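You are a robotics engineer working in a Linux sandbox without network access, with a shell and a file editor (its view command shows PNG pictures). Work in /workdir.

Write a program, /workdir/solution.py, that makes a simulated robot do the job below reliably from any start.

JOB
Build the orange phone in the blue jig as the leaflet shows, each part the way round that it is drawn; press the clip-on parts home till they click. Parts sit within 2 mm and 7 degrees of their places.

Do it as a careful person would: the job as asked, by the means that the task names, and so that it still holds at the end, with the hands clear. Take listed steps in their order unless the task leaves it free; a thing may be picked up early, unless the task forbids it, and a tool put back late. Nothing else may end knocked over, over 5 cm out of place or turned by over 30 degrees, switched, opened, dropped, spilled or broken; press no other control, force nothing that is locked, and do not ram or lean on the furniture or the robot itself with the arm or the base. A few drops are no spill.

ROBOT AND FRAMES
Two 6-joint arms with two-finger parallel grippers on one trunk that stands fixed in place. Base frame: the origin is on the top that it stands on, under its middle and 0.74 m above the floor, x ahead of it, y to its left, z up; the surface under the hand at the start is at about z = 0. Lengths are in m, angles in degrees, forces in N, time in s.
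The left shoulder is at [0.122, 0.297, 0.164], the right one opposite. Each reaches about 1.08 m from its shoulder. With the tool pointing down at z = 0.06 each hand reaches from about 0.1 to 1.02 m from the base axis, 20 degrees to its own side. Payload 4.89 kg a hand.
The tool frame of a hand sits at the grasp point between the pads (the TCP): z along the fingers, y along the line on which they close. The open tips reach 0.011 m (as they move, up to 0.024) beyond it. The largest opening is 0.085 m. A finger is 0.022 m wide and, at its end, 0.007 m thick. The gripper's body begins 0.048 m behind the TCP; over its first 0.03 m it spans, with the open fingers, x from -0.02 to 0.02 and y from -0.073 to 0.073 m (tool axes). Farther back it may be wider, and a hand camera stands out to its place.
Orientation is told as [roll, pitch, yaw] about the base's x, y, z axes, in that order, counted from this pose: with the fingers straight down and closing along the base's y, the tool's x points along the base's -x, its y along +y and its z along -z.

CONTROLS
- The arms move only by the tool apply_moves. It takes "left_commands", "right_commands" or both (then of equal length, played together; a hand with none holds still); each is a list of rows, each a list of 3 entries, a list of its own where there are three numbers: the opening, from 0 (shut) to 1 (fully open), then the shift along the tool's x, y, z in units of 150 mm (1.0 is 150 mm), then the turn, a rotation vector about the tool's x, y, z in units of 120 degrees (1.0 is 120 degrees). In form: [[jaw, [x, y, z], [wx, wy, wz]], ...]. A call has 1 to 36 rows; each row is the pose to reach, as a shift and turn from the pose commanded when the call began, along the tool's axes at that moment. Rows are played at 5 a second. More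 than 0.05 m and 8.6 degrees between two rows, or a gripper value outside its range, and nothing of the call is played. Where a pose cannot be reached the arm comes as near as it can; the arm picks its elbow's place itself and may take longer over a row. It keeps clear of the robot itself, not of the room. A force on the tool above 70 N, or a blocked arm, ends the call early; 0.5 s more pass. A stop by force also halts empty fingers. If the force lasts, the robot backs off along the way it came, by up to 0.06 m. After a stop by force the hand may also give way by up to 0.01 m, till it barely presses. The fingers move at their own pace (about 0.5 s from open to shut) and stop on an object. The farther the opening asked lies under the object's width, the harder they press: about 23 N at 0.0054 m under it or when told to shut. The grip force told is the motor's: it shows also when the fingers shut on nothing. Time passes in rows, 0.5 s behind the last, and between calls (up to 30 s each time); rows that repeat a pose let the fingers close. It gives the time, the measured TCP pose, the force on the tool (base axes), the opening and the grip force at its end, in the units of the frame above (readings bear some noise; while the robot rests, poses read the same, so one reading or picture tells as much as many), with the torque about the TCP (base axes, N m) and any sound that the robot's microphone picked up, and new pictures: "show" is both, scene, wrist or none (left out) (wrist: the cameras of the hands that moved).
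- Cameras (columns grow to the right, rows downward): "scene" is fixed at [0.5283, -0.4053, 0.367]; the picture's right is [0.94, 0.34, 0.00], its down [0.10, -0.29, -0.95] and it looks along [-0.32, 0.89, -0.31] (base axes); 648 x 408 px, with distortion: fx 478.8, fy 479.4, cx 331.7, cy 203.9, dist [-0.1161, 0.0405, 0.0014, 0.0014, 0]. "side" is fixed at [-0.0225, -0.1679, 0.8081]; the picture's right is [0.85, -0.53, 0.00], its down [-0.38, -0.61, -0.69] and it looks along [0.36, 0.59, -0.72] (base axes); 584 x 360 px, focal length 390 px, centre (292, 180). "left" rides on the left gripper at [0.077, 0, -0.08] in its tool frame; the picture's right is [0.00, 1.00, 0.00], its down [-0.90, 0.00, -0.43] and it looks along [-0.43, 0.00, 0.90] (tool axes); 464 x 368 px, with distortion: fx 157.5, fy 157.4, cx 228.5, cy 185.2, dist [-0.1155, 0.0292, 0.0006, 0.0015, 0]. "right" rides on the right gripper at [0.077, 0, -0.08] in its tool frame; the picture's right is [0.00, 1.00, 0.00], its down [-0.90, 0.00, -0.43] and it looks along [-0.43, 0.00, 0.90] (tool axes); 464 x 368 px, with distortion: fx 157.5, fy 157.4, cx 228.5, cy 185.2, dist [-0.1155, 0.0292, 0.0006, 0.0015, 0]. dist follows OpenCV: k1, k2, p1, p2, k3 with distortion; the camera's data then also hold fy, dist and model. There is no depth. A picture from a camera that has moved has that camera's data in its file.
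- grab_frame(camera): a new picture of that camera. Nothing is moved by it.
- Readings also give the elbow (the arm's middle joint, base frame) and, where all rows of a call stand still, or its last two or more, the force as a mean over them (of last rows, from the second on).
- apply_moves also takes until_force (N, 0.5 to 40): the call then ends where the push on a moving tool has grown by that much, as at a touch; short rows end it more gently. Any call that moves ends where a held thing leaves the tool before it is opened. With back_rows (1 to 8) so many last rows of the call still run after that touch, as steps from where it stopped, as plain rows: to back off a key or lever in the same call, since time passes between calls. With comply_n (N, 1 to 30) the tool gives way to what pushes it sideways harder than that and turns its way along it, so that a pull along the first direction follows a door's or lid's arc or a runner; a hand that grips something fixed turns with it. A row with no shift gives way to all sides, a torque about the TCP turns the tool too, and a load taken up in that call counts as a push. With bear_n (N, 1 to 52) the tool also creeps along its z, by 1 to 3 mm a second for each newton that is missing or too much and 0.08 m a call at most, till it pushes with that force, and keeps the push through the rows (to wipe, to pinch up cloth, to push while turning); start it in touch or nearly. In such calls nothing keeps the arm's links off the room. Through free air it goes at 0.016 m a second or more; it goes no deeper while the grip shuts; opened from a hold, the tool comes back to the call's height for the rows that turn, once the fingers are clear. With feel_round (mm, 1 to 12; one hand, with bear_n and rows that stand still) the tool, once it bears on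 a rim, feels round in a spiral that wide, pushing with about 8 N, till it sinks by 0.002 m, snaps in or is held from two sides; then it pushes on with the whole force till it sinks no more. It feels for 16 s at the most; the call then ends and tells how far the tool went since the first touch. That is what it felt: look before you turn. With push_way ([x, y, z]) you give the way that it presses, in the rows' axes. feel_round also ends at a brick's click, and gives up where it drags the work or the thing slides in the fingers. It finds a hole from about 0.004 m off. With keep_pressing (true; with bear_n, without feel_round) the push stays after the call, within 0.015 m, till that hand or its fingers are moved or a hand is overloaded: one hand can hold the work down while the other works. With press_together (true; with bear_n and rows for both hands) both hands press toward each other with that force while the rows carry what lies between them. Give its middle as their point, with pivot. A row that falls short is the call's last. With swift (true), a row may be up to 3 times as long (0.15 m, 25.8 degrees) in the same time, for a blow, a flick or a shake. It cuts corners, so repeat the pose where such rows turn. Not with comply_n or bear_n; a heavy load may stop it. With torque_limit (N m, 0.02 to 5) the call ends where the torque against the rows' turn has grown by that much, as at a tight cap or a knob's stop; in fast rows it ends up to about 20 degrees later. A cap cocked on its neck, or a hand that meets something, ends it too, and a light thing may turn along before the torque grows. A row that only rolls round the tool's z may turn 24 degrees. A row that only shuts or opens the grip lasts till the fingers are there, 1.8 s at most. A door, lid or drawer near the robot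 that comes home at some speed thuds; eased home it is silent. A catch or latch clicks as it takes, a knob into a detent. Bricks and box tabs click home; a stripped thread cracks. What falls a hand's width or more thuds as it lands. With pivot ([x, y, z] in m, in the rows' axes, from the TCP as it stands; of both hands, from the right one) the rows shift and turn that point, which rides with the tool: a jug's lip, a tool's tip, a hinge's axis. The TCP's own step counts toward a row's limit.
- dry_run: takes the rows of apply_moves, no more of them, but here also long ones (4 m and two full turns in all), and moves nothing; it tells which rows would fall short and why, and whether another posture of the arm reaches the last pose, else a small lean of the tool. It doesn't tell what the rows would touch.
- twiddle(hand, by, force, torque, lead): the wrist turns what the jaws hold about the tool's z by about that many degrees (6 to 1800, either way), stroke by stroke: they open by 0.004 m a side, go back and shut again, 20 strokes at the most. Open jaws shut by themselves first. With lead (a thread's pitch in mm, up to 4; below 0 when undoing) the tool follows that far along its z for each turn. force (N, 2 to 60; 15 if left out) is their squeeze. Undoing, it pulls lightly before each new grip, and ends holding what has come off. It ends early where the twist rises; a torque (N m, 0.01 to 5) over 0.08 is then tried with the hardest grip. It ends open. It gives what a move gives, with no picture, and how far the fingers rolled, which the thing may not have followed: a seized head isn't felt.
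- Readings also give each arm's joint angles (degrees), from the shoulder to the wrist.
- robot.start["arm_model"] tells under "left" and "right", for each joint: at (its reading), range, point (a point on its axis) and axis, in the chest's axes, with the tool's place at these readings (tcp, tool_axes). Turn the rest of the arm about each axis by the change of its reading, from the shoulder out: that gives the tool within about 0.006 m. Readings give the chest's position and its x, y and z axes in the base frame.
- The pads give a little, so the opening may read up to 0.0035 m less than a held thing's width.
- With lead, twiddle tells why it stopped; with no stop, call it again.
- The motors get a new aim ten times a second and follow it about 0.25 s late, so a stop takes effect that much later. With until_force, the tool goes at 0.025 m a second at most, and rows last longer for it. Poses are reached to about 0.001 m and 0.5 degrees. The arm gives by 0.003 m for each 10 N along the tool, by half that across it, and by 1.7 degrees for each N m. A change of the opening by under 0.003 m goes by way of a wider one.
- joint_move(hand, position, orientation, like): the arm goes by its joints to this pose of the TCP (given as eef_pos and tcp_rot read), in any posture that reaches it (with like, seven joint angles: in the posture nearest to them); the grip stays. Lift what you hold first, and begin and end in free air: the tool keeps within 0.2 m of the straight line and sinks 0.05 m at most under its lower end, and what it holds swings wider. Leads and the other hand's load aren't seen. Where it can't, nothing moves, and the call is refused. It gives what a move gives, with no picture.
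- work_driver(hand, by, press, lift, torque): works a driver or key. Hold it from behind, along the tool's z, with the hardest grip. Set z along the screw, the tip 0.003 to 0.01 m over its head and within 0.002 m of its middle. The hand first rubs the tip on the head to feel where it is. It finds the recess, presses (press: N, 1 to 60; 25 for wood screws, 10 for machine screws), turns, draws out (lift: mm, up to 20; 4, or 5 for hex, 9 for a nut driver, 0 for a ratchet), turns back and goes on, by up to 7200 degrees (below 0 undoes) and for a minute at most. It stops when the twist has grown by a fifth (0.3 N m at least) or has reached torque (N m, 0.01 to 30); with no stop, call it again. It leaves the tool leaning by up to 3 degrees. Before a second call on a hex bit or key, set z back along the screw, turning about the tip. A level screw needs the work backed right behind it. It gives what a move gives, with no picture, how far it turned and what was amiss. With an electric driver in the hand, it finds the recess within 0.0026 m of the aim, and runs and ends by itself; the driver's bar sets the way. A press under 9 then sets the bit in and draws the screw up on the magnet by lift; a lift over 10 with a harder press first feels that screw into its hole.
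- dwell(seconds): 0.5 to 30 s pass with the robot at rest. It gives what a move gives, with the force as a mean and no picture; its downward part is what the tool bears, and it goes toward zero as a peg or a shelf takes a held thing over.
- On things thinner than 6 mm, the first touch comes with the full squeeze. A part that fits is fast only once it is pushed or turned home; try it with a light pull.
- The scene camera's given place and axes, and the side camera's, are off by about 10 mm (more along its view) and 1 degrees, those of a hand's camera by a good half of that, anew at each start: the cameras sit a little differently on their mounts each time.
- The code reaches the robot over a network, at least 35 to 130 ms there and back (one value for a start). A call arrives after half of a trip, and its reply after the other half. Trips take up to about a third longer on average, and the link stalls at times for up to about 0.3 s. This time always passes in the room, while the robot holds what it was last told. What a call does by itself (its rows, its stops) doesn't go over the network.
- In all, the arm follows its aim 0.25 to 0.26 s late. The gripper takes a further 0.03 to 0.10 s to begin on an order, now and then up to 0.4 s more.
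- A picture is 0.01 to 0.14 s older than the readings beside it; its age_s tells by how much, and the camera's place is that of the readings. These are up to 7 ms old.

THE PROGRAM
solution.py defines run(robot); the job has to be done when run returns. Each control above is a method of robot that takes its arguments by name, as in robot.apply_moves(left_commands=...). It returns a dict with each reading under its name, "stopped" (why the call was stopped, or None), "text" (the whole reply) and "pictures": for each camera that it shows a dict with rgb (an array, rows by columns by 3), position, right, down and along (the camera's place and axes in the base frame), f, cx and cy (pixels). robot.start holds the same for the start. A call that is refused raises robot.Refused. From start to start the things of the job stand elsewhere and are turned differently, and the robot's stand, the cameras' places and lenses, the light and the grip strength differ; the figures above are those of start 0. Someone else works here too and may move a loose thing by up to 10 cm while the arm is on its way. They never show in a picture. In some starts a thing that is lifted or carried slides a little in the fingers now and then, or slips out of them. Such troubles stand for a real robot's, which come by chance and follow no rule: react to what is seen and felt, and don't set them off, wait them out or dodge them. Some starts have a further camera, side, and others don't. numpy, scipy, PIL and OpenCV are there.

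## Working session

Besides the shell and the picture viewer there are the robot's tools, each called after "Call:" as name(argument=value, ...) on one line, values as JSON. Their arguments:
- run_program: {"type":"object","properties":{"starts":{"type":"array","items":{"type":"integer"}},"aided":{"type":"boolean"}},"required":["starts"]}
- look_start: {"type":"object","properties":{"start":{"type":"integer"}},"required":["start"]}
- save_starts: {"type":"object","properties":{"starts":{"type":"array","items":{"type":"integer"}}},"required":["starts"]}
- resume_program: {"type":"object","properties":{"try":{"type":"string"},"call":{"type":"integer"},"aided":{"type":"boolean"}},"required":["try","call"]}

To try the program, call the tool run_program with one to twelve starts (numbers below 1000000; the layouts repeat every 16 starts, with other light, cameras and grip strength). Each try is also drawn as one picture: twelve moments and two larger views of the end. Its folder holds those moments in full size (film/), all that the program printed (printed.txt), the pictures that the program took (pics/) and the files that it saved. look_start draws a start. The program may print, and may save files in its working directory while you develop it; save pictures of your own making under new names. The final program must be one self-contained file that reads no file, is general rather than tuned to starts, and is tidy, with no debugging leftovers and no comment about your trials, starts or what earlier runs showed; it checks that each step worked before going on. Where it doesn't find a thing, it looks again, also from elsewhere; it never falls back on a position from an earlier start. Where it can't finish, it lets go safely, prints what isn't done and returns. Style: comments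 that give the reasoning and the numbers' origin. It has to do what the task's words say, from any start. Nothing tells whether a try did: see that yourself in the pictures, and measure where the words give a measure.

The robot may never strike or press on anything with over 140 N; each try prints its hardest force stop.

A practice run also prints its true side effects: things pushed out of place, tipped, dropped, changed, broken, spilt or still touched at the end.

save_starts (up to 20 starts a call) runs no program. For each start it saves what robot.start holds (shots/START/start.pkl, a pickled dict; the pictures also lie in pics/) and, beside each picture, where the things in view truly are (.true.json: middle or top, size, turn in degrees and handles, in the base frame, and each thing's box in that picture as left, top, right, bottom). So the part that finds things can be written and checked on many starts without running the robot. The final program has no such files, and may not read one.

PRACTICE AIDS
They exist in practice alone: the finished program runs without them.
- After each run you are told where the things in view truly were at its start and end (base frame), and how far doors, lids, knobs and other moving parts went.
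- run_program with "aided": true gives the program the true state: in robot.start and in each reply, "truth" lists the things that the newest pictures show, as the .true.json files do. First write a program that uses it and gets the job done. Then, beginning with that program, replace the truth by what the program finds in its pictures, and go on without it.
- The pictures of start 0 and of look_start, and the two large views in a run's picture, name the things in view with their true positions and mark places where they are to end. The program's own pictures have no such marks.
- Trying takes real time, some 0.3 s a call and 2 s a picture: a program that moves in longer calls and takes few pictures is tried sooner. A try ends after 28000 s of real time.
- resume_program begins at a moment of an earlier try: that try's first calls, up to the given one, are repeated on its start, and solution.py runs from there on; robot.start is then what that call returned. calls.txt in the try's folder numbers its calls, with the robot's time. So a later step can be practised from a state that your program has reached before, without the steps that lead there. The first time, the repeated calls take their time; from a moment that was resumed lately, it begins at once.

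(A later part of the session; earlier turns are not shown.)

View /workdir/v/all_scene.png

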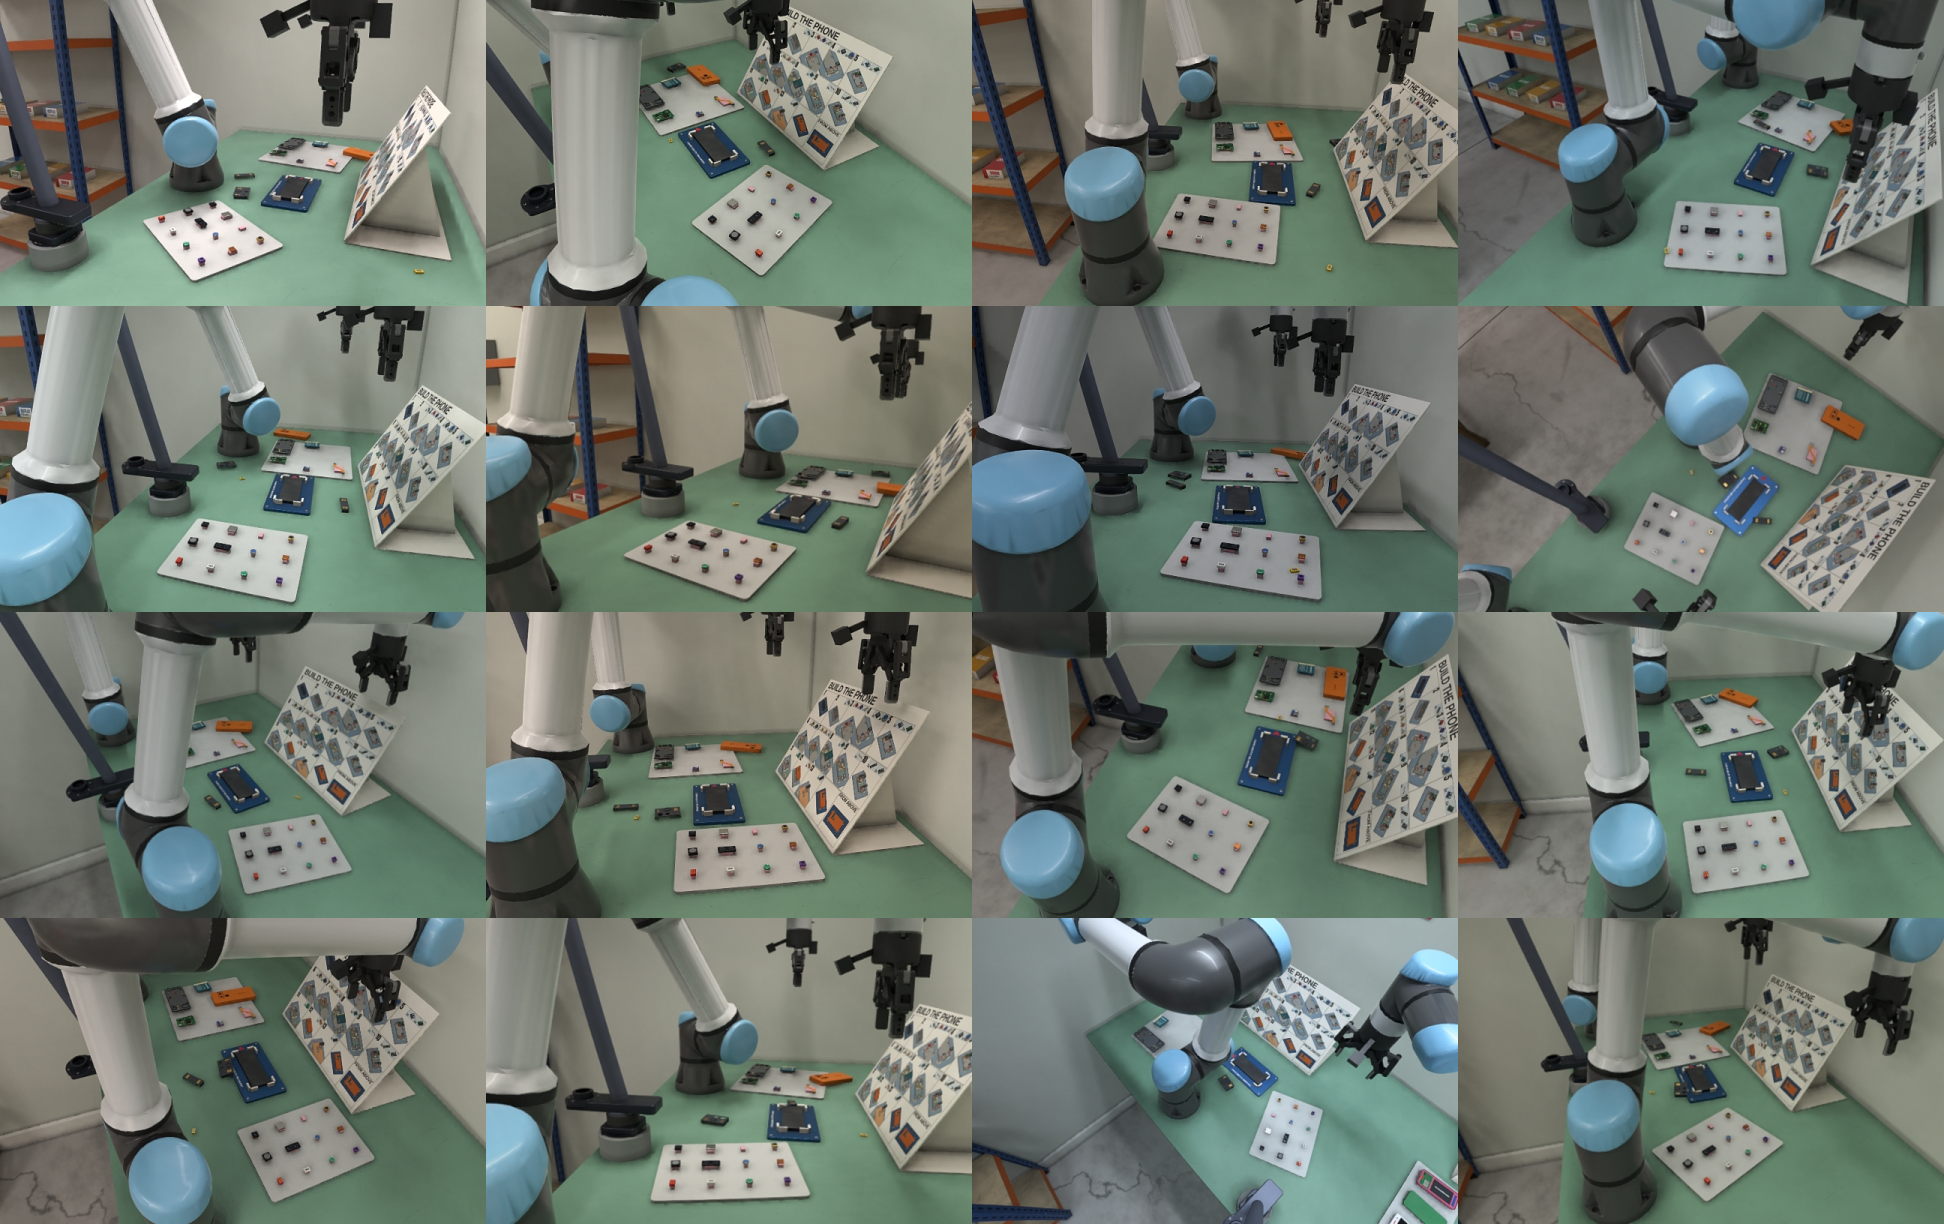

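View /workdir/v/all_left.png

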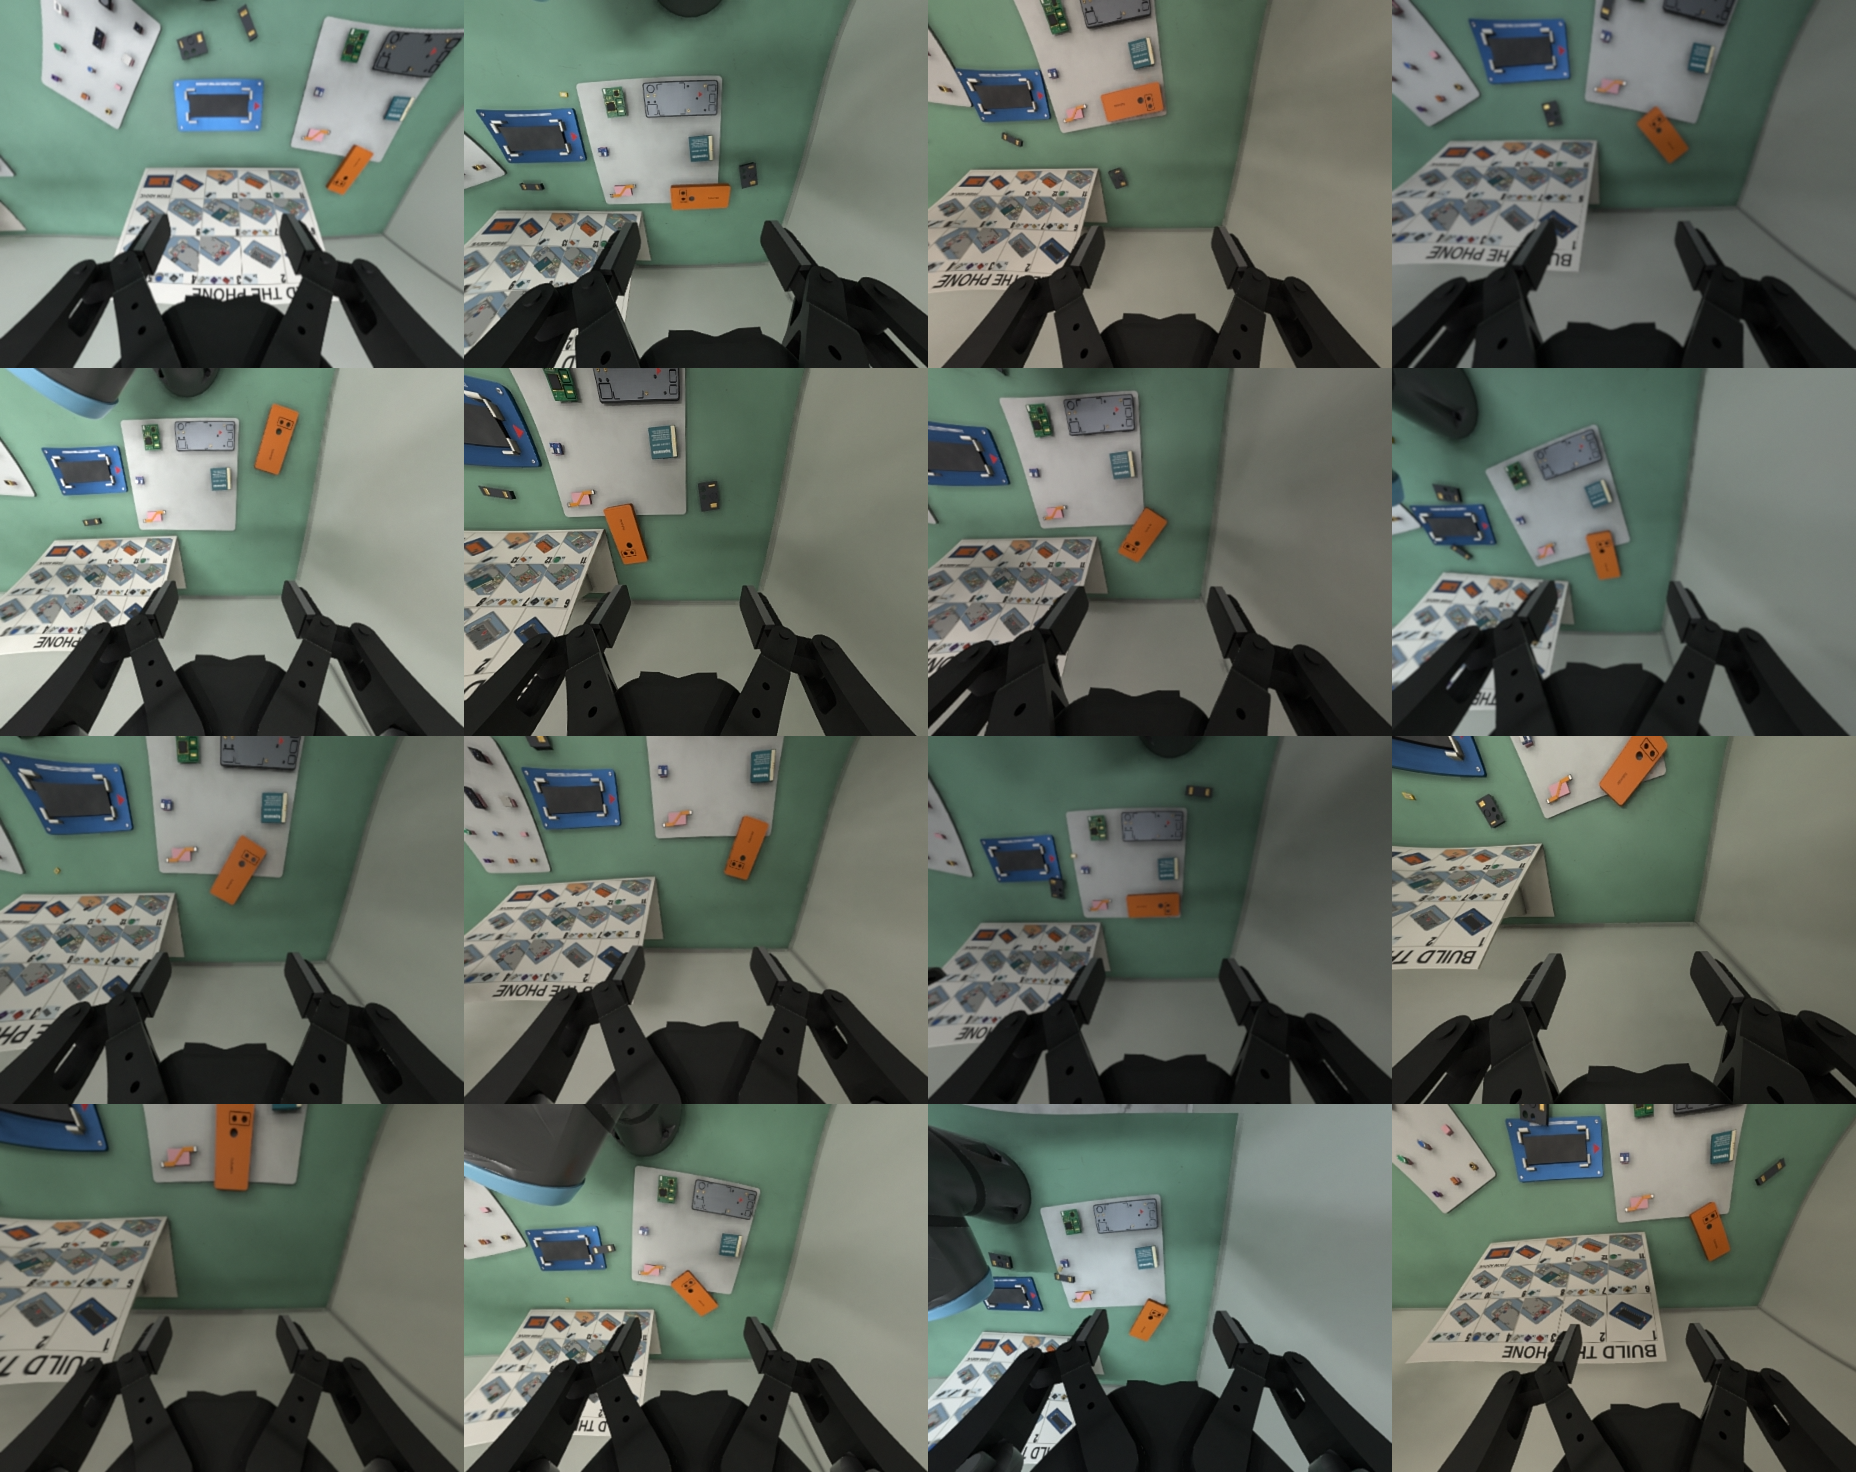

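```bash
cd /workdir; cat > truth_util.py <<'E'
import json,glob
def load(s):
    th={}
    for f in glob.glob(f'shots/{s}/pics/*.true.json'):
        for t in json.load(open(f))['things']:
            th[t['name']]=t
    return th
E
python3 -c "
from truth_util import *
import pickle
names=set()
for s in range(16):
    th=load(s); names|=set(th)
    d=pickle.load(open(f'shots/{s}/start.pkl','rb'))
    print(s,len(th),d['left_eef_pos'],d['left_tcp_rot'],d['right_eef_pos'],d['right_tcp_rot'],d['chest position'], {c:(p['f'],p['rgb'].shape) for c,p in d['pictures'].items() if c in('left','right')}, (d['pictures']['left']['position']-d['left_eef_pos']).round(3), d['pictures']['left']['along'])
print(names)
for n in sorted(names):
    print(n)
    for s in range(16):
        t=load(s).get(n)
        if t: print('   ',s,t['centre'],t['size'],t['yaw'],t['tilt'],t['foot_top_z'],[ (k,v) for k,v in t.items() if k not in ('name','centre','size','yaw','tilt','foot_top_z','box')])
" > /tmp/o.txt; head -18 /tmp/o.txt; grep -A16 -E "^(phone frame|card reader|earpiece|main camera|orange)" /tmp/o.txt
```

```text
0 16 [0.4212, 0.4528, 0.3188] [0.0, 0.0, 0.0] [0.4724, 0.0426, 0.2925] [0.0, 0.0, 0.0] [0.0001, 0.0, 0.1639] {'right': (157.5, (368, 464, 3)), 'left': (157.5, (368, 464, 3))} [-0.076  0.001  0.079] [ 4.282e-01  6.000e-04 -9.037e-01]
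1 16 [0.3639, 0.4272, 0.2681] [0.0, 0.0, 0.0] [0.4686, 0.0754, 0.2405] [0.0, 0.0, 0.0] [-0.0, -0.0002, 0.164] {'right': (157.5, (368, 464, 3)), 'left': (157.5, (368, 464, 3))} [-0.076  0.001  0.079] [ 4.308e-01  5.000e-04 -9.024e-01]
2 16 [0.4663, 0.3122, 0.3381] [0.0, 0.0, 0.0] [0.5456, -0.1297, 0.3187] [0.0, 0.0, 0.0] [0.0, 0.0001, 0.164] {'right': (157.5, (368, 464, 3)), 'left': (157.5, (368, 464, 3))} [-0.077  0.001  0.079] [ 4.306e-01  4.000e-04 -9.026e-01]
3 16 [0.542, 0.1463, 0.3426] [0.0, 0.0, 0.0] [0.5321, -0.3239, 0.2874] [0.0, 0.0, 0.0] [-0.0, 0.0, 0.1639] {'right': (157.5, (368, 464, 3)), 'left': (157.5, (368, 464, 3))} [-0.078 -0.001  0.079] [ 4.313e-01 -1.000e-04 -9.022e-01]
4 16 [0.397, 0.5115, 0.3467] [0.0, 0.0, 0.0] [0.467, 0.0848, 0.3272] [0.0, 0.0, 0.0] [-0.0001, -0.0001, 0.1642] {'right': (157.5, (368, 464, 3)), 'left': (157.5, (368, 464, 3))} [-0.076 -0.001  0.079] [ 4.287e-01 -3.000e-04 -9.034e-01]
5 16 [0.4497, 0.5426, 0.2638] [0.0, 0.0, 0.0] [0.4744, 0.0153, 0.2879] [0.0, 0.0, 0.0] [0.0, -0.0001, 0.1638] {'right': (157.5, (368, 464, 3)), 'left': (157.5, (368, 464, 3))} [-0.077  0.001  0.079] [ 4.305e-01  2.000e-04 -9.025e-01]
6 16 [0.4128, 0.4941, 0.3145] [0.0, 0.0, 0.0] [0.4663, 0.0881, 0.2673] [0.0, 0.0, 0.0] [-0.0001, 0.0001, 0.164] {'right': (157.5, (368, 464, 3)), 'left': (157.5, (368, 464, 3))} [-0.077  0.001  0.079] [ 4.312e-01  4.000e-04 -9.023e-01]
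7 16 [0.3052, 0.7775, 0.3029] [0.0, 0.0, 0.0] [0.3881, 0.0198, 0.3465] [0.0, 0.0, 0.0] [-0.0001, -0.0001, 0.1638] {'right': (157.5, (368, 464, 3)), 'left': (157.5, (368, 464, 3))} [-0.076  0.     0.079] [ 0.4305 -0.0018 -0.9026]
8 16 [0.5073, 0.2398, 0.2882] [0.0, 0.0, 0.0] [0.6423, -0.2311, 0.3001] [0.0, 0.0, 0.0] [-0.0001, -0.0002, 0.1639] {'right': (157.5, (368, 464, 3)), 'left': (157.5, (368, 464, 3))} [-0.077  0.001  0.079] [ 4.309e-01  3.000e-04 -9.024e-01]
9 16 [0.5188, 0.2134, 0.3347] [0.0, 0.0, 0.0] [0.626, -0.2179, 0.2839] [0.0, 0.0, 0.0] [-0.0, -0.0001, 0.164] {'right': (157.5, (368, 464, 3)), 'left': (157.5, (368, 464, 3))} [-0.076  0.001  0.079] [ 4.306e-01  3.000e-04 -9.026e-01]
10 16 [0.394, 0.3995, 0.337] [0.0, 0.0, 0.0] [0.4748, 0.0138, 0.2668] [0.0, 0.0, 0.0] [0.0, -0.0, 0.164] {'right': (157.5, (368, 464, 3)), 'left': (157.5, (368, 464, 3))} [-0.076  0.     0.079] [ 4.310e-01 -2.000e-04 -9.024e-01]
11 16 [0.6089, 0.3207, 0.3378] [0.0, 0.0, 0.0] [0.5284, -0.1889, 0.2539] [0.0, 0.0, 0.0] [0.0001, 0.0, 0.1639] {'right': (157.5, (368, 464, 3)), 'left': (157.5, (368, 464, 3))} [-0.077  0.001  0.079] [ 4.313e-01 -8.000e-04 -9.022e-01]
12 16 [0.5884, 0.2541, 0.2672] [0.0, 0.0, 0.0] [0.523, -0.2031, 0.2573] [0.0, 0.0, 0.0] [0.0, 0.0, 0.1641] {'right': (157.5, (368, 464, 3)), 'left': (157.5, (368, 464, 3))} [-0.078 -0.001  0.079] [ 4.297e-01  8.000e-04 -9.030e-01]
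13 16 [0.3388, 0.5157, 0.309] [0.0, 0.0, 0.0] [0.4746, 0.0088, 0.2556] [0.0, 0.0, 0.0] [-0.0001, -0.0001, 0.1639] {'right': (157.5, (368, 464, 3)), 'left': (157.5, (368, 464, 3))} [-0.077 -0.     0.079] [ 4.308e-01 -8.000e-04 -9.025e-01]
14 16 [0.2051, 0.7898, 0.2903] [0.0, 0.0, 0.0] [0.383, 0.0643, 0.3137] [0.0, 0.0, 0.0] [-0.0, 0.0, 0.164] {'right': (157.5, (368, 464, 3)), 'left': (157.5, (368, 464, 3))} [-0.08  -0.001  0.078] [ 4.299e-01  3.000e-04 -9.030e-01]
15 16 [0.5544, 0.085, 0.3332] [0.0, 0.0, 0.0] [0.6345, -0.3888, 0.2459] [-0.1, 0.0, 0.0] [-0.0003, -0.0, 0.164] {'right': (157.5, (368, 464, 3)), 'left': (157.5, (368, 464, 3))} [-0.078  0.     0.079] [ 4.293e-01  6.000e-04 -9.031e-01]
{'orange link strip', 'card reader', 'fingerprint reader', 'green main board', 'selfie camera', 'headphone jack', 'vibration motor', 'blue port board', 'wide camera', 'phone frame', 'square shield', 'large bracket', 'main camera', 'earpiece', 'copper shield', 'teal battery', 'loudspeaker'}
blue port board
card reader
    0 [0.614, 0.176, 0.002] [0.014, 0.008, 0.004] 17.0 0 [0.0, 0.004] []
    1 [0.248, 0.17, 0.002] [0.014, 0.008, 0.004] 82.0 0 [0.0, 0.004] []
    2 [0.437, -0.356, 0.002] [0.014, 0.008, 0.004] -113.0 0 [0.0, 0.004] []
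    3 [0.234, -0.43, 0.008] [0.014, 0.008, 0.004] 129.0 0 [0.006, 0.01] []
    5 [0.131, 0.114, 0.002] [0.014, 0.008, 0.004] 42.0 0 [0.0, 0.004] []
    6 [0.366, -0.236, 0.008] [0.014, 0.008, 0.004] 15.0 0 [0.006, 0.01] []
    7 [0.144, 0.292, 0.002] [0.014, 0.008, 0.004] -38.0 0 [0.0, 0.004] []
    8 [0.463, -0.189, 0.002] [0.014, 0.008, 0.004] -56.0 0 [0.0, 0.004] []
    9 [0.147, -0.117, 0.002] [0.014, 0.008, 0.004] 81.0 0 [0.0, 0.004] []
    10 [0.327, 0.184, 0.008] [0.014, 0.008, 0.004] -91.0 0 [0.006, 0.01] []
    11 [0.423, -0.142, 0.002] [0.014, 0.008, 0.004] -96.0 0 [0.0, 0.004] []
    12 [0.133, -0.2, 0.002] [0.014, 0.008, 0.004] 67.0 0 [0.0, 0.004] []
    13 [0.483, 0.129, 0.002] [0.014, 0.008, 0.004] 164.0 0 [0.0, 0.004] []
    14 [0.251, 0.531, 0.008] [0.014, 0.008, 0.004] -42.0 0 [0.006, 0.01] []
copper shield
    0 [0.296, 0.118, 0.015] [0.01, 0.012, 0.004] -129.0 0 [0.013, 0.017] []
--
earpiece
    0 [0.159, 0.139, 0.016] [0.009, 0.013, 0.005] -126.0 0 [0.013, 0.018] []
    1 [0.315, -0.236, 0.016] [0.009, 0.013, 0.005] -73.0 0 [0.013, 0.018] []
    2 [0.183, -0.318, 0.016] [0.009, 0.013, 0.005] -96.0 0 [0.013, 0.018] []
    3 [0.322, -0.4, 0.016] [0.009, 0.013, 0.005] -69.0 0 [0.013, 0.018] []
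    4 [0.176, -0.201, 0.016] [0.009, 0.013, 0.005] -93.0 0 [0.013, 0.018] []
    5 [0.183, -0.193, 0.016] [0.009, 0.013, 0.005] -93.0 0 [0.013, 0.018] []
    6 [0.249, -0.24, 0.016] [0.009, 0.013, 0.005] -103.0 0 [0.013, 0.018] []
    7 [0.221, 0.038, 0.016] [0.009, 0.013, 0.005] -76.0 0 [0.013, 0.018] []
    8 [0.282, -0.388, 0.016] [0.009, 0.013, 0.005] -106.0 0 [0.013, 0.018] []
    9 [0.335, -0.345, 0.016] [0.009, 0.013, 0.005] -91.0 0 [0.013, 0.018] []
    10 [0.184, -0.259, 0.016] [0.009, 0.013, 0.005] -104.0 0 [0.013, 0.018] []
    11 [0.25, -0.371, 0.016] [0.009, 0.013, 0.005] -88.0 0 [0.013, 0.018] []
    12 [0.326, -0.388, 0.016] [0.009, 0.013, 0.005] -89.0 0 [0.013, 0.018] []
    13 [0.193, -0.113, 0.016] [0.009, 0.013, 0.005] -80.0 0 [0.013, 0.018] []
    14 [0.251, 0.013, 0.016] [0.009, 0.013, 0.005] -68.0 0 [0.013, 0.018] []
    15 [0.291, -0.425, 0.016] [0.009, 0.013, 0.005] -67.0 0 [0.013, 0.018] []
--
main camera
    0 [0.18, 0.276, 0.016] [0.014, 0.014, 0.006] -127.0 0 [0.013, 0.019] []
    1 [0.218, -0.138, 0.016] [0.014, 0.014, 0.006] -73.0 0 [0.013, 0.019] []
    2 [0.13, -0.189, 0.016] [0.014, 0.014, 0.006] -96.0 0 [0.013, 0.019] []
    3 [0.219, -0.308, 0.016] [0.014, 0.014, 0.006] -69.0 0 [0.013, 0.019] []
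    4 [0.119, -0.074, 0.016] [0.014, 0.014, 0.006] -94.0 0 [0.013, 0.019] []
    5 [0.126, -0.067, 0.016] [0.014, 0.014, 0.006] -94.0 0 [0.013, 0.019] []
    6 [0.213, -0.106, 0.016] [0.014, 0.014, 0.006] -103.0 0 [0.013, 0.019] []
    7 [0.129, 0.142, 0.016] [0.014, 0.014, 0.006] -76.0 0 [0.013, 0.019] []
    8 [0.253, -0.252, 0.016] [0.014, 0.014, 0.006] -106.0 0 [0.013, 0.019] []
    9 [0.272, -0.221, 0.016] [0.014, 0.014, 0.006] -91.0 0 [0.013, 0.019] []
    10 [0.15, -0.124, 0.016] [0.014, 0.014, 0.006] -104.0 0 [0.013, 0.019] []
    11 [0.181, -0.25, 0.016] [0.014, 0.014, 0.006] -88.0 0 [0.013, 0.019] []
    12 [0.258, -0.267, 0.016] [0.014, 0.014, 0.006] -89.0 0 [0.013, 0.019] []
    13 [0.108, -0.003, 0.016] [0.014, 0.014, 0.006] -81.0 0 [0.013, 0.019] []
    14 [0.145, 0.102, 0.016] [0.014, 0.014, 0.006] -68.0 0 [0.013, 0.019] []
    15 [0.183, -0.338, 0.016] [0.014, 0.014, 0.006] -67.0 0 [0.013, 0.019] []
orange link strip
    0 [0.392, 0.675, 0.013] [0.07, 0.03, 0.003] -95.0 0 [0.012, 0.014] []
    1 [0.46, 0.261, 0.013] [0.07, 0.03, 0.003] -86.0 0 [0.012, 0.014] []
    2 [0.376, 0.107, 0.013] [0.07, 0.03, 0.003] -79.0 0 [0.012, 0.014] []
    3 [0.406, 0.128, 0.013] [0.07, 0.03, 0.003] -98.0 0 [0.012, 0.014] []
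    4 [0.404, 0.303, 0.013] [0.07, 0.03, 0.003] -89.0 0 [0.012, 0.014] []
    5 [0.403, 0.311, 0.013] [0.07, 0.03, 0.003] -87.0 0 [0.012, 0.014] []
    6 [0.409, 0.242, 0.013] [0.07, 0.03, 0.003] -86.0 0 [0.012, 0.014] []
    7 [0.403, 0.583, 0.013] [0.07, 0.03, 0.003] -71.0 0 [0.012, 0.014] []
    8 [0.441, 0.138, 0.013] [0.07, 0.03, 0.003] -90.0 0 [0.012, 0.014] []
    9 [0.376, 0.172, 0.013] [0.07, 0.03, 0.003] -85.0 0 [0.012, 0.014] []
    10 [0.458, 0.234, 0.013] [0.07, 0.03, 0.003] -88.0 0 [0.012, 0.014] []
    11 [0.418, 0.19, 0.013] [0.07, 0.03, 0.003] -71.0 0 [0.012, 0.014] []
    12 [0.404, 0.17, 0.013] [0.07, 0.03, 0.003] -88.0 0 [0.012, 0.014] []
    13 [0.388, 0.411, 0.013] [0.07, 0.03, 0.003] -97.0 0 [0.012, 0.014] []
    14 [0.328, 0.581, 0.013] [0.07, 0.03, 0.003] -83.0 0 [0.012, 0.014] []
    15 [0.442, 0.118, 0.013] [0.07, 0.03, 0.003] -82.0 0 [0.012, 0.014] []
phone frame
    0 [0.223, 0.846, 0.017] [0.138, 0.062, 0.008] -97.0 0 [0.013, 0.021] []
    1 [0.267, 0.404, 0.017] [0.138, 0.062, 0.008] -88.0 0 [0.013, 0.021] []
    2 [0.168, 0.226, 0.017] [0.138, 0.062, 0.008] -82.0 0 [0.013, 0.021] []
    3 [0.247, 0.308, 0.017] [0.138, 0.062, 0.008] -101.0 0 [0.013, 0.021] []
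    4 [0.217, 0.455, 0.017] [0.138, 0.062, 0.008] -91.0 0 [0.013, 0.021] []
    5 [0.213, 0.458, 0.017] [0.138, 0.062, 0.008] -90.0 0 [0.013, 0.021] []
    6 [0.216, 0.386, 0.017] [0.138, 0.062, 0.008] -89.0 0 [0.013, 0.021] []
    7 [0.179, 0.671, 0.017] [0.138, 0.062, 0.008] -73.0 0 [0.013, 0.021] []
    8 [0.259, 0.294, 0.017] [0.138, 0.062, 0.008] -93.0 0 [0.013, 0.021] []
    9 [0.18, 0.311, 0.017] [0.138, 0.062, 0.008] -87.0 0 [0.013, 0.021] []
    10 [0.269, 0.382, 0.017] [0.138, 0.062, 0.008] -90.0 0 [0.013, 0.021] []
    11 [0.193, 0.276, 0.017] [0.138, 0.062, 0.008] -73.0 0 [0.013, 0.021] []
    12 [0.216, 0.32, 0.017] [0.138, 0.062, 0.008] -91.0 0 [0.013, 0.021] []
    13 [0.225, 0.588, 0.017] [0.138, 0.062, 0.008] -99.0 0 [0.013, 0.021] []
    14 [0.129, 0.715, 0.017] [0.138, 0.062, 0.008] -86.0 0 [0.013, 0.021] []
    15 [0.239, 0.245, 0.017] [0.138, 0.062, 0.008] -84.0 0 [0.013, 0.021] []
```

Call:
look_start(start=1)

```text
time_s: 0.0
left_eef_pos: [0.3639, 0.4272, 0.2681]
left_tcp_rot: [0.0, 0.0, 0.0]
left_force: [0.0, 0.0, 1.0]
left_torque: [-0.01, 0.02, -0.02]
left_gripper_width: 0.0851
left_gripper_force: 0.0
left_joint angles: [-27.5, -31.0, 0.0, 123.7, 92.7, 90.0, -27.5]
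left_elbow: [-0.1332, 0.3137, 0.5281]
right_eef_pos: [0.4686, 0.0754, 0.2405]
right_tcp_rot: [0.0, 0.0, 0.0]
right_force: [-0.4, 0.9, 0.1]
right_torque: [-0.01, 0.0, -0.01]
right_gripper_width: 0.0853
right_gripper_force: 0.1
right_joint angles: [38.5, 19.9, 0.0, 82.1, 102.0, 90.0, 38.5]
right_elbow: [0.1701, -0.3256, 0.5665]
chest position: [-0.0, -0.0002, 0.164]
chest axes: [[1.0, -0.0002, 0.0], [0.0002, 1.0, 0.0], [0.0, 0.0, 1.0]]
pictures: runs/002_start1/pics/000_scene.png, runs/002_start1/pics/000_right.png, runs/002_start1/pics/000_left.png, runs/002_start1/pics/000_side.png
```

```bash
cd /workdir; cat > geo.py <<'E'
import numpy as np, cv2, json, pickle
def loadpic(png):
    d=json.load(open(png[:-4]+'.json'))
    d={k:(np.array(v,float) if isinstance(v,list) else v) for k,v in d.items()}
    d['rgb']=cv2.imread(png)[:,:,::-1].copy()
    return d
def K(p): return np.array([[p['f'],0,p['cx']],[0,p.get('fy',p['f']),p['cy']],[0,0,1.]])
def Rc(p): return np.array([p['right'],p['down'],p['along']],float).T
def D(p): return np.array(p.get('dist',[0]*5),float)
def rays(p,uv):
    n=cv2.undistortPointsIter(np.array(uv,float).reshape(-1,1,2),K(p),D(p),None,None,(3,50,1e-9)).reshape(-1,2)
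    return np.c_[n,np.ones(len(n))]@Rc(p).T
def onplane(p,uv,z):
    r=rays(p,uv); o=np.array(p['position'])
    return o+r*((z-o[2])/r[:,2])[:,None]
def proj(p,X):
    c=(np.asarray(X,float)-p['position'])@Rc(p)
    x,y=c[...,0]/c[...,2],c[...,1]/c[...,2]
    k1,k2,p1,p2,k3=D(p); r2=x*x+y*y; g=1+r2*(k1+r2*(k2+r2*k3))
    xd=x*g+2*p1*x*y+p2*(r2+2*x*x); yd=y*g+p1*(r2+2*y*y)+2*p2*x*y
    return np.stack([p['f']*xd+p['cx'],p.get('fy',p['f'])*yd+p['cy']],-1)
def tri(obs):
    A=np.zeros((3,3));b=np.zeros(3)
    for p,uv in obs:
        r=rays(p,[uv])[0]; r/=np.linalg.norm(r); M=np.eye(3)-np.outer(r,r); A+=M; b+=M@p['position']
    return np.linalg.solve(A,b)
E
python3 -c "
from geo import *
sc=loadpic('shots/0/pics/000_scene.png'); sd=loadpic('shots/0/pics/000_side.png'); l=loadpic('shots/0/pics/000_left.png')
print(onplane(l,[(143,168),(305,168)],0))
print(tri([(sc,(600,148)),(sd,(446,125))]))
print(tri([(sc,(568,114)),(sd,(338,48))]))
print(tri([(sc,(467,302)),(sd,(374,222))]))
im=cv2.imread('shots/9/pics/000_scene.png'); cv2.imwrite('v/a.png',cv2.resize(im[70:330,370:610],None,fx=4,fy=4,interpolation=cv2.INTER_CUBIC))
"
```

```text
[[0.48150456 0.217801   0.        ]
 [0.48131272 0.66209327 0.        ]]
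[0.64980194 0.25077849 0.25458338]
[0.65912461 0.6797277  0.24906506]
[ 4.98786247e-01  2.59920075e-01 -4.21404111e-04]
```

View /workdir/v/a.png

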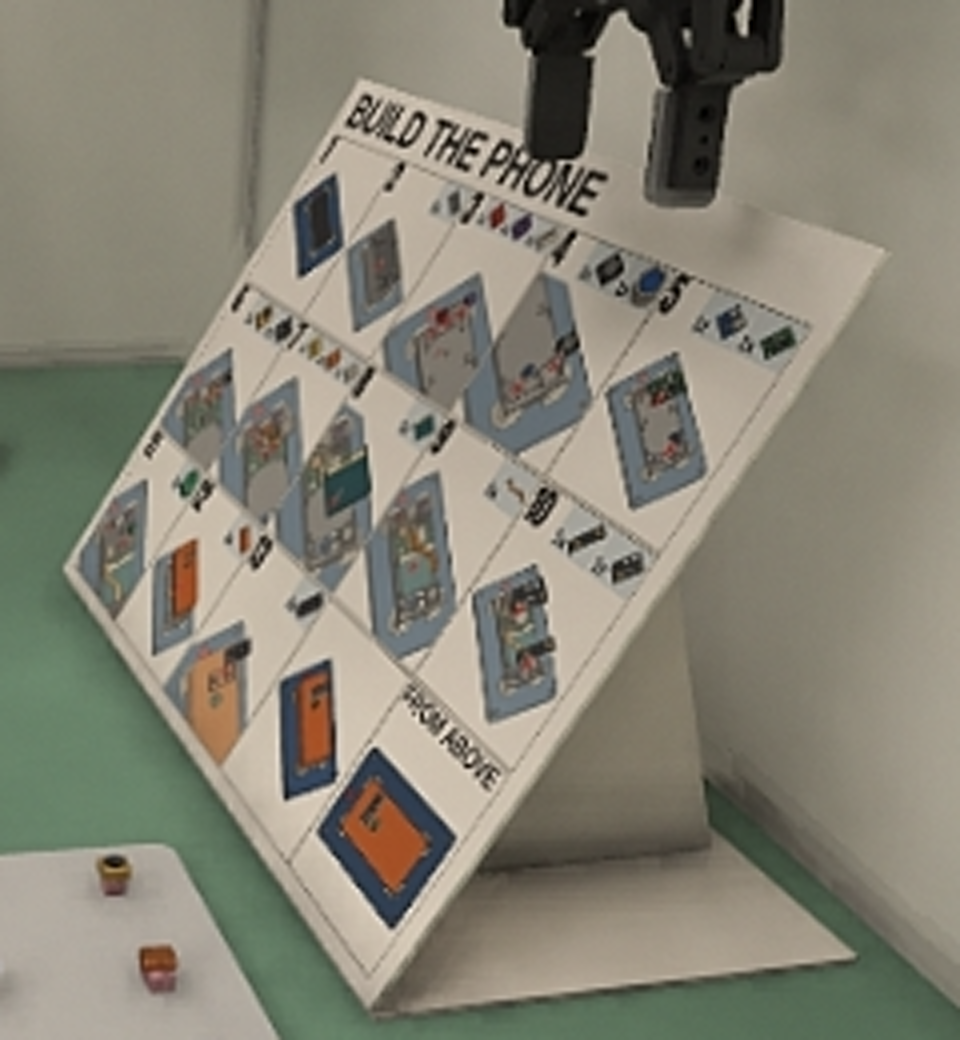

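```bash
cd /workdir; python3 -c "
from geo import *
for s in (9,):
    sc=loadpic(f'shots/{s}/pics/000_scene.png'); 
    print(onplane(sc,[(370+63/4,70+570/4),(370+370/4,70+1015/4)],0))
    l=loadpic(f'shots/{s}/pics/000_left.png'); r=loadpic(f'shots/{s}/pics/000_right.png')
    cv2.imwrite('v/a.png',cv2.resize(np.hstack([r['rgb'],l['rgb']])[:,:,::-1],None,fx=2,fy=2,interpolation=cv2.INTER_CUBIC))
"
```

```text
[[ 5.25749743e-01  1.60500424e-01  0.00000000e+00]
 [ 5.42399870e-01 -2.88910901e-01  5.55111512e-17]]
```

View /workdir/v/a.png

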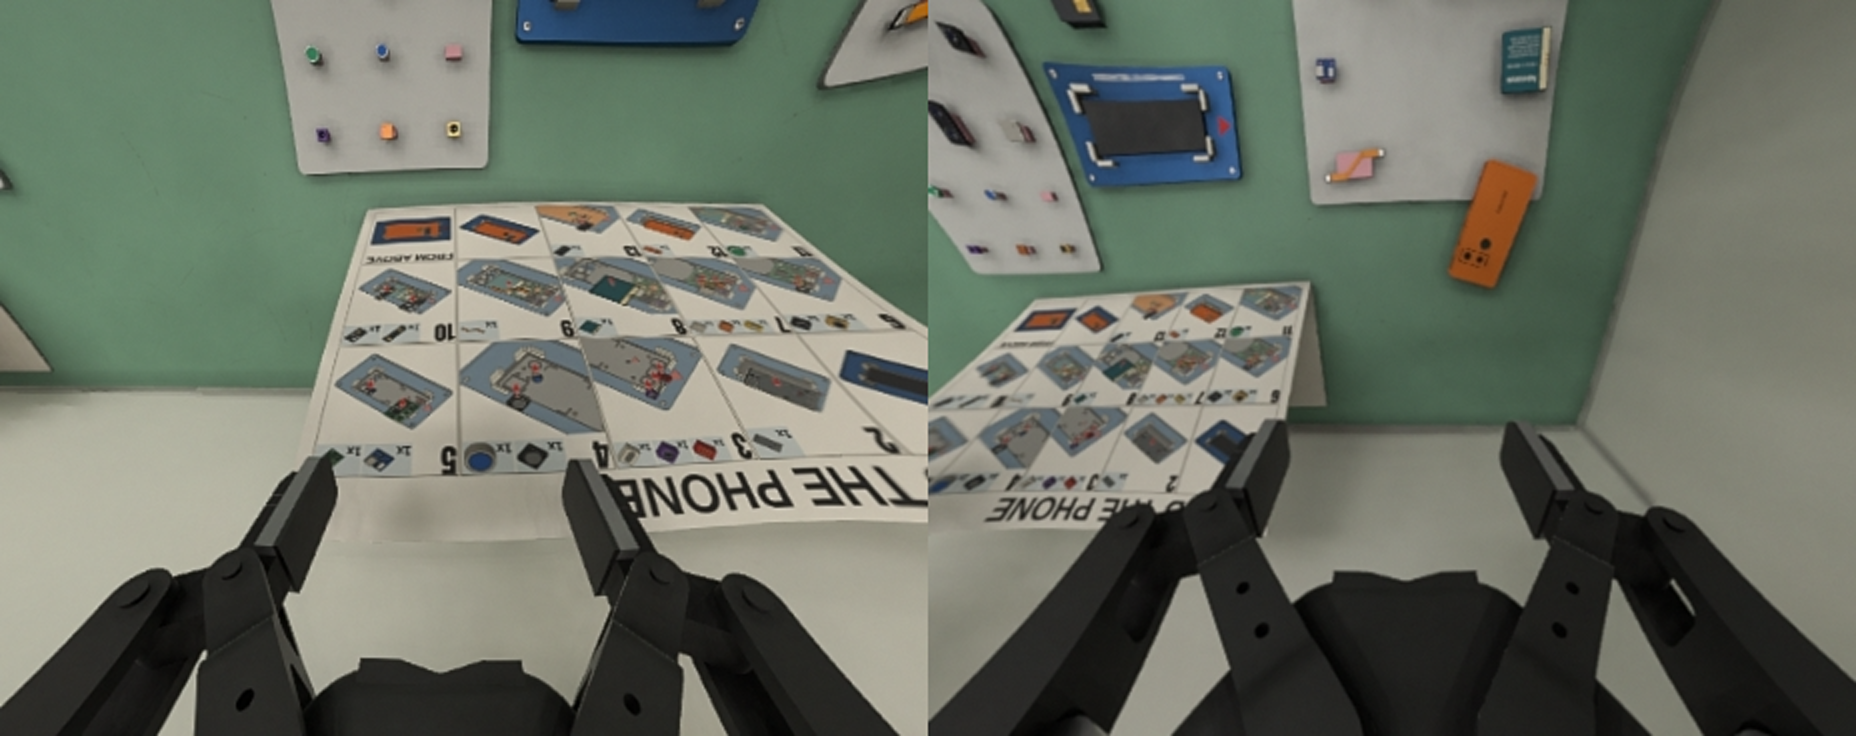

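```bash
cd /workdir; python3 -c "
from geo import *
r=loadpic('shots/9/pics/000_right.png'); l=loadpic('shots/9/pics/000_left.png'); sc=loadpic('shots/9/pics/000_scene.png')
print(onplane(r,[(183,104.5),(381.5,102)],0))
print(onplane(l,[((1033-928)/2,149),((1310-928)/2,141)],0))
print(tri([(sc,(370+888/4,70+252/4)),(r,(279/2,538/2))]))
"
cat > base.py <<'E'
import numpy as np, cv2, pickle, time
from scipy.spatial.transform import Rotation as Rot
R0 = np.diag([-1., 1., -1.])
def rmat(rpy): return Rot.from_euler('xyz', rpy, degrees=True).as_matrix() @ R0
class Bot:
    def __init__(s, robot):
        s.r = robot; s.last = robot.start; s.jaw = {h: min(1,robot.start[h+'_gripper_width']/0.085) for h in ('left','right')}
    def pose(s, h):
        return np.array(s.last[h+'_eef_pos']), rmat(s.last[h+'_tcp_rot'])
    def goto(s, h, p, R, jaw=None, step=0.04, astep=7., hold=1, **kw):
        if jaw is not None: s.jaw[h] = jaw
        while True:
            p0, Rc = s.pose(h)
            d = Rc.T @ (np.asarray(p) - p0); w = Rot.from_matrix(Rc.T @ R).as_rotvec(degrees=True)
            n = max(1, int(np.ceil(max(np.linalg.norm(d)/step, np.linalg.norm(w)/astep))))
            m = min(n, 34)
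            rows = [[s.jaw[h], list(d*(i/n)/0.15), list(w*(i/n)/120)] for i in range(1, m+1)]
            if m == n: rows += [rows[-1]]*hold
            k = dict(kw)
            if m < n: k.pop('show', None)
            s.last = s.r.apply_moves(**{h+'_commands': rows}, **k)
            if m == n or s.last['stopped']: return s.last
E
cat base.py > solution.py; cat >> solution.py <<'E'
def run(robot):
    b = Bot(robot)
    import os; print(os.getcwd(), os.listdir('.'))
    b.goto('left', [0.35,0.45,0.35], rmat([0,0,0]))
    t = np.radians(58); up = np.array([np.cos(t),0,np.sin(t)]); n = np.array([-np.sin(t),0,np.cos(t)])
    b.goto('right', [0.5,-0.2,0.32], rmat([0,0,0]))
    R = rmat([0,-45,0])
    for v in (0.22,0.13):
      for y in (-0.2,-0.06,0.08)[::1 if v>0.2 else -1]:
        cam = np.array([0.535,y,0]) + v*up + 0.16*n
        t0=time.time()
        r = b.goto('right', cam - R@[0.077,0,-0.08], R, show='wrist')
        print(r['text'], time.time()-t0)
E
```

```text
[[ 5.32006347e-01 -3.15021082e-01  0.00000000e+00]
 [ 5.15992237e-01  1.22046004e-01 -5.55111512e-17]]
[[ 0.52227037 -0.30156403  0.        ]
 [ 0.5124819   0.11650467  0.        ]]
[ 0.68062789 -0.30262662  0.27602692]
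```

Call:
run_program(starts=[9], aided=true)

```text
start 9: the program ran to its end; ended at 15 s after 8 calls; force stops 0; side effects: none; picture: runs/003_start9/film.png
truly, at the start (base frame, m): phone frame middle [0.18, 0.311, 0.017], turned -87.0 degrees; earpiece middle [0.335, -0.345, 0.016], turned -91.0 degrees; selfie camera middle [0.459, -0.344, 0.016], turned -91.0 degrees; headphone jack middle [0.273, -0.345, 0.016], turned -90.0 degrees; loudspeaker middle [0.273, -0.283, 0.016], turned -86.0 degrees; vibration motor middle [0.397, -0.282, 0.015], turned -88.0 degrees; green main board middle [0.185, 0.184, 0.015], turned -86.0 degrees; blue port board middle [0.282, 0.143, 0.015], turned -92.0 degrees; teal battery middle [0.273, 0.353, 0.016], turned -84.0 degrees; fingerprint reader middle [0.397, -0.344, 0.015], turned -92.0 degrees; main camera middle [0.272, -0.221, 0.016], turned -91.0 degrees; wide camera middle [0.458, -0.22, 0.016], turned -88.0 degrees; square shield middle [0.334, -0.221, 0.015], turned -92.0 degrees; copper shield middle [0.459, -0.282, 0.015], turned -93.0 degrees; card reader middle [0.147, -0.117, 0.002], turned 81.0 degrees; orange link strip middle [0.376, 0.172, 0.013], turned -85.0 degrees
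truly, at the end (base frame, m): phone frame middle [0.18, 0.311, 0.017], turned -87.0 degrees; earpiece middle [0.335, -0.345, 0.016], turned -91.0 degrees; selfie camera middle [0.459, -0.344, 0.016], turned -91.0 degrees; headphone jack middle [0.273, -0.345, 0.016], turned -90.0 degrees; loudspeaker middle [0.273, -0.283, 0.016], turned -86.0 degrees; vibration motor middle [0.397, -0.282, 0.015], turned -88.0 degrees; green main board middle [0.185, 0.184, 0.015], turned -86.0 degrees; blue port board middle [0.282, 0.143, 0.015], turned -92.0 degrees; teal battery middle [0.273, 0.353, 0.016], turned -84.0 degrees; fingerprint reader middle [0.397, -0.344, 0.015], turned -92.0 degrees; main camera middle [0.272, -0.221, 0.016], turned -91.0 degrees; wide camera middle [0.458, -0.22, 0.016], turned -88.0 degrees; square shield middle [0.334, -0.221, 0.015], turned -92.0 degrees; copper shield middle [0.459, -0.282, 0.015], turned -93.0 degrees; card reader middle [0.147, -0.117, 0.002], turned 81.0 degrees; orange link strip middle [0.376, 0.172, 0.013], turned -85.0 degrees
ft_tcp_rot: [-0.4, -0.3, -0.9]
left_force: [0.1, 0.4, -0.4]
left_torque: [-0.01, -0.03, 0.0]
left_gripper_width: 0.0852
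left_gripper_force: 0.2
left_joint angles: [-22.4, -29.5, 0.0, 111.3, 81.9, 89.5, -23.3]
left_elbow: [-0.1324, 0.3349, 0.5334]
right_eef_pos: [0.5795, 0.0773, 0.1917]
right_tcp_rot: [0.2, -45.1, -0.1]
right_force: [-0.2, 0.0, 0.3]
right_torque: [0.0, 0.01, 0.0]
right_gripper_width: 0.0852
right_gripper_force: 0.1
right_joint angles: [42.2, 27.9, 0.0, 99.2, 163.8, 118.3, 32.6]
right_elbow: [0.2025, -0.2799, 0.5404]
right joints allow a turn about the tool's z of: [140.0, -200.0]
chest position: [-0.0, -0.0001, 0.164]
chest axes: [[1.0, 0.0, 0.0], [0.0, 1.0, 0.0], [0.0, 0.0, 1.0]]
hardest press of base, trunk or arm so far: 115 N
stops so far: 1 1.4325687885284424
time_s: 13.3
left_eef_pos: [0.3699, 0.4006, 0.3481]
left_tcp_rot: [-0.4, -0.3, -0.9]
left_force: [0.0, 0.3, -0.2]
left_torque: [0.02, 0.0, -0.02]
left_gripper_width: 0.0852
left_gripper_force: 0.1
left_joint angles: [-22.4, -29.5, 0.0, 111.3, 81.9, 89.5, -23.3]
left_elbow: [-0.1324, 0.3349, 0.5334]
right_eef_pos: [0.5831, -0.0613, 0.1914]
right_tcp_rot: [0.2, -45.1, -0.1]
right_force: [-0.1, -0.7, 0.3]
right_torque: [0.0, 0.02, -0.03]
right_gripper_width: 0.0852
right_gripper_force: 0.1
right_joint angles: [30.0, 17.4, 0.0, 116.8, 175.1, 110.6, 22.2]
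right_elbow: [0.1667, -0.3503, 0.5703]
right joints allow a turn about the tool's z of: [150.0, -190.0]
chest position: [-0.0, -0.0001, 0.164]
chest axes: [[1.0, -0.0001, 0.0], [0.0001, 1.0, 0.0], [0.0, 0.0, 1.0]]
hardest press of base, trunk or arm so far: 115 N
stops so far: 1 1.3718116283416748
time_s: 14.9
left_eef_pos: [0.3699, 0.4006, 0.3481]
left_tcp_rot: [-0.4, -0.3, -0.9]
left_force: [-0.4, -0.2, -0.3]
left_torque: [0.0, 0.02, -0.01]
left_gripper_width: 0.0852
left_gripper_force: 0.2
left_joint angles: [-22.4, -29.5, 0.0, 111.3, 81.9, 89.5, -23.3]
left_elbow: [-0.1324, 0.3349, 0.5334]
right_eef_pos: [0.5788, -0.1989, 0.1937]
right_tcp_rot: [-0.2, -45.0, 0.4]
right_force: [-0.2, 0.8, -0.5]
right_torque: [0.0, 0.0, 0.02]
right_gripper_width: 0.0852
right_gripper_force: 0.0
right_joint angles: [13.5, 7.4, 0.0, 130.4, 182.0, 99.4, 9.3]
right_elbow: [0.1092, -0.3995, 0.5868]
right joints allow a turn about the tool's z of: [160.0, -180.0]
chest position: [-0.0, -0.0001, 0.164]
chest axes: [[1.0, -0.0001, 0.0], [0.0001, 1.0, 0.0], [0.0, 0.0, 1.0]]
hardest press of base, trunk or arm so far: 115 N
stops so far: 1 1.5838251113891602
```

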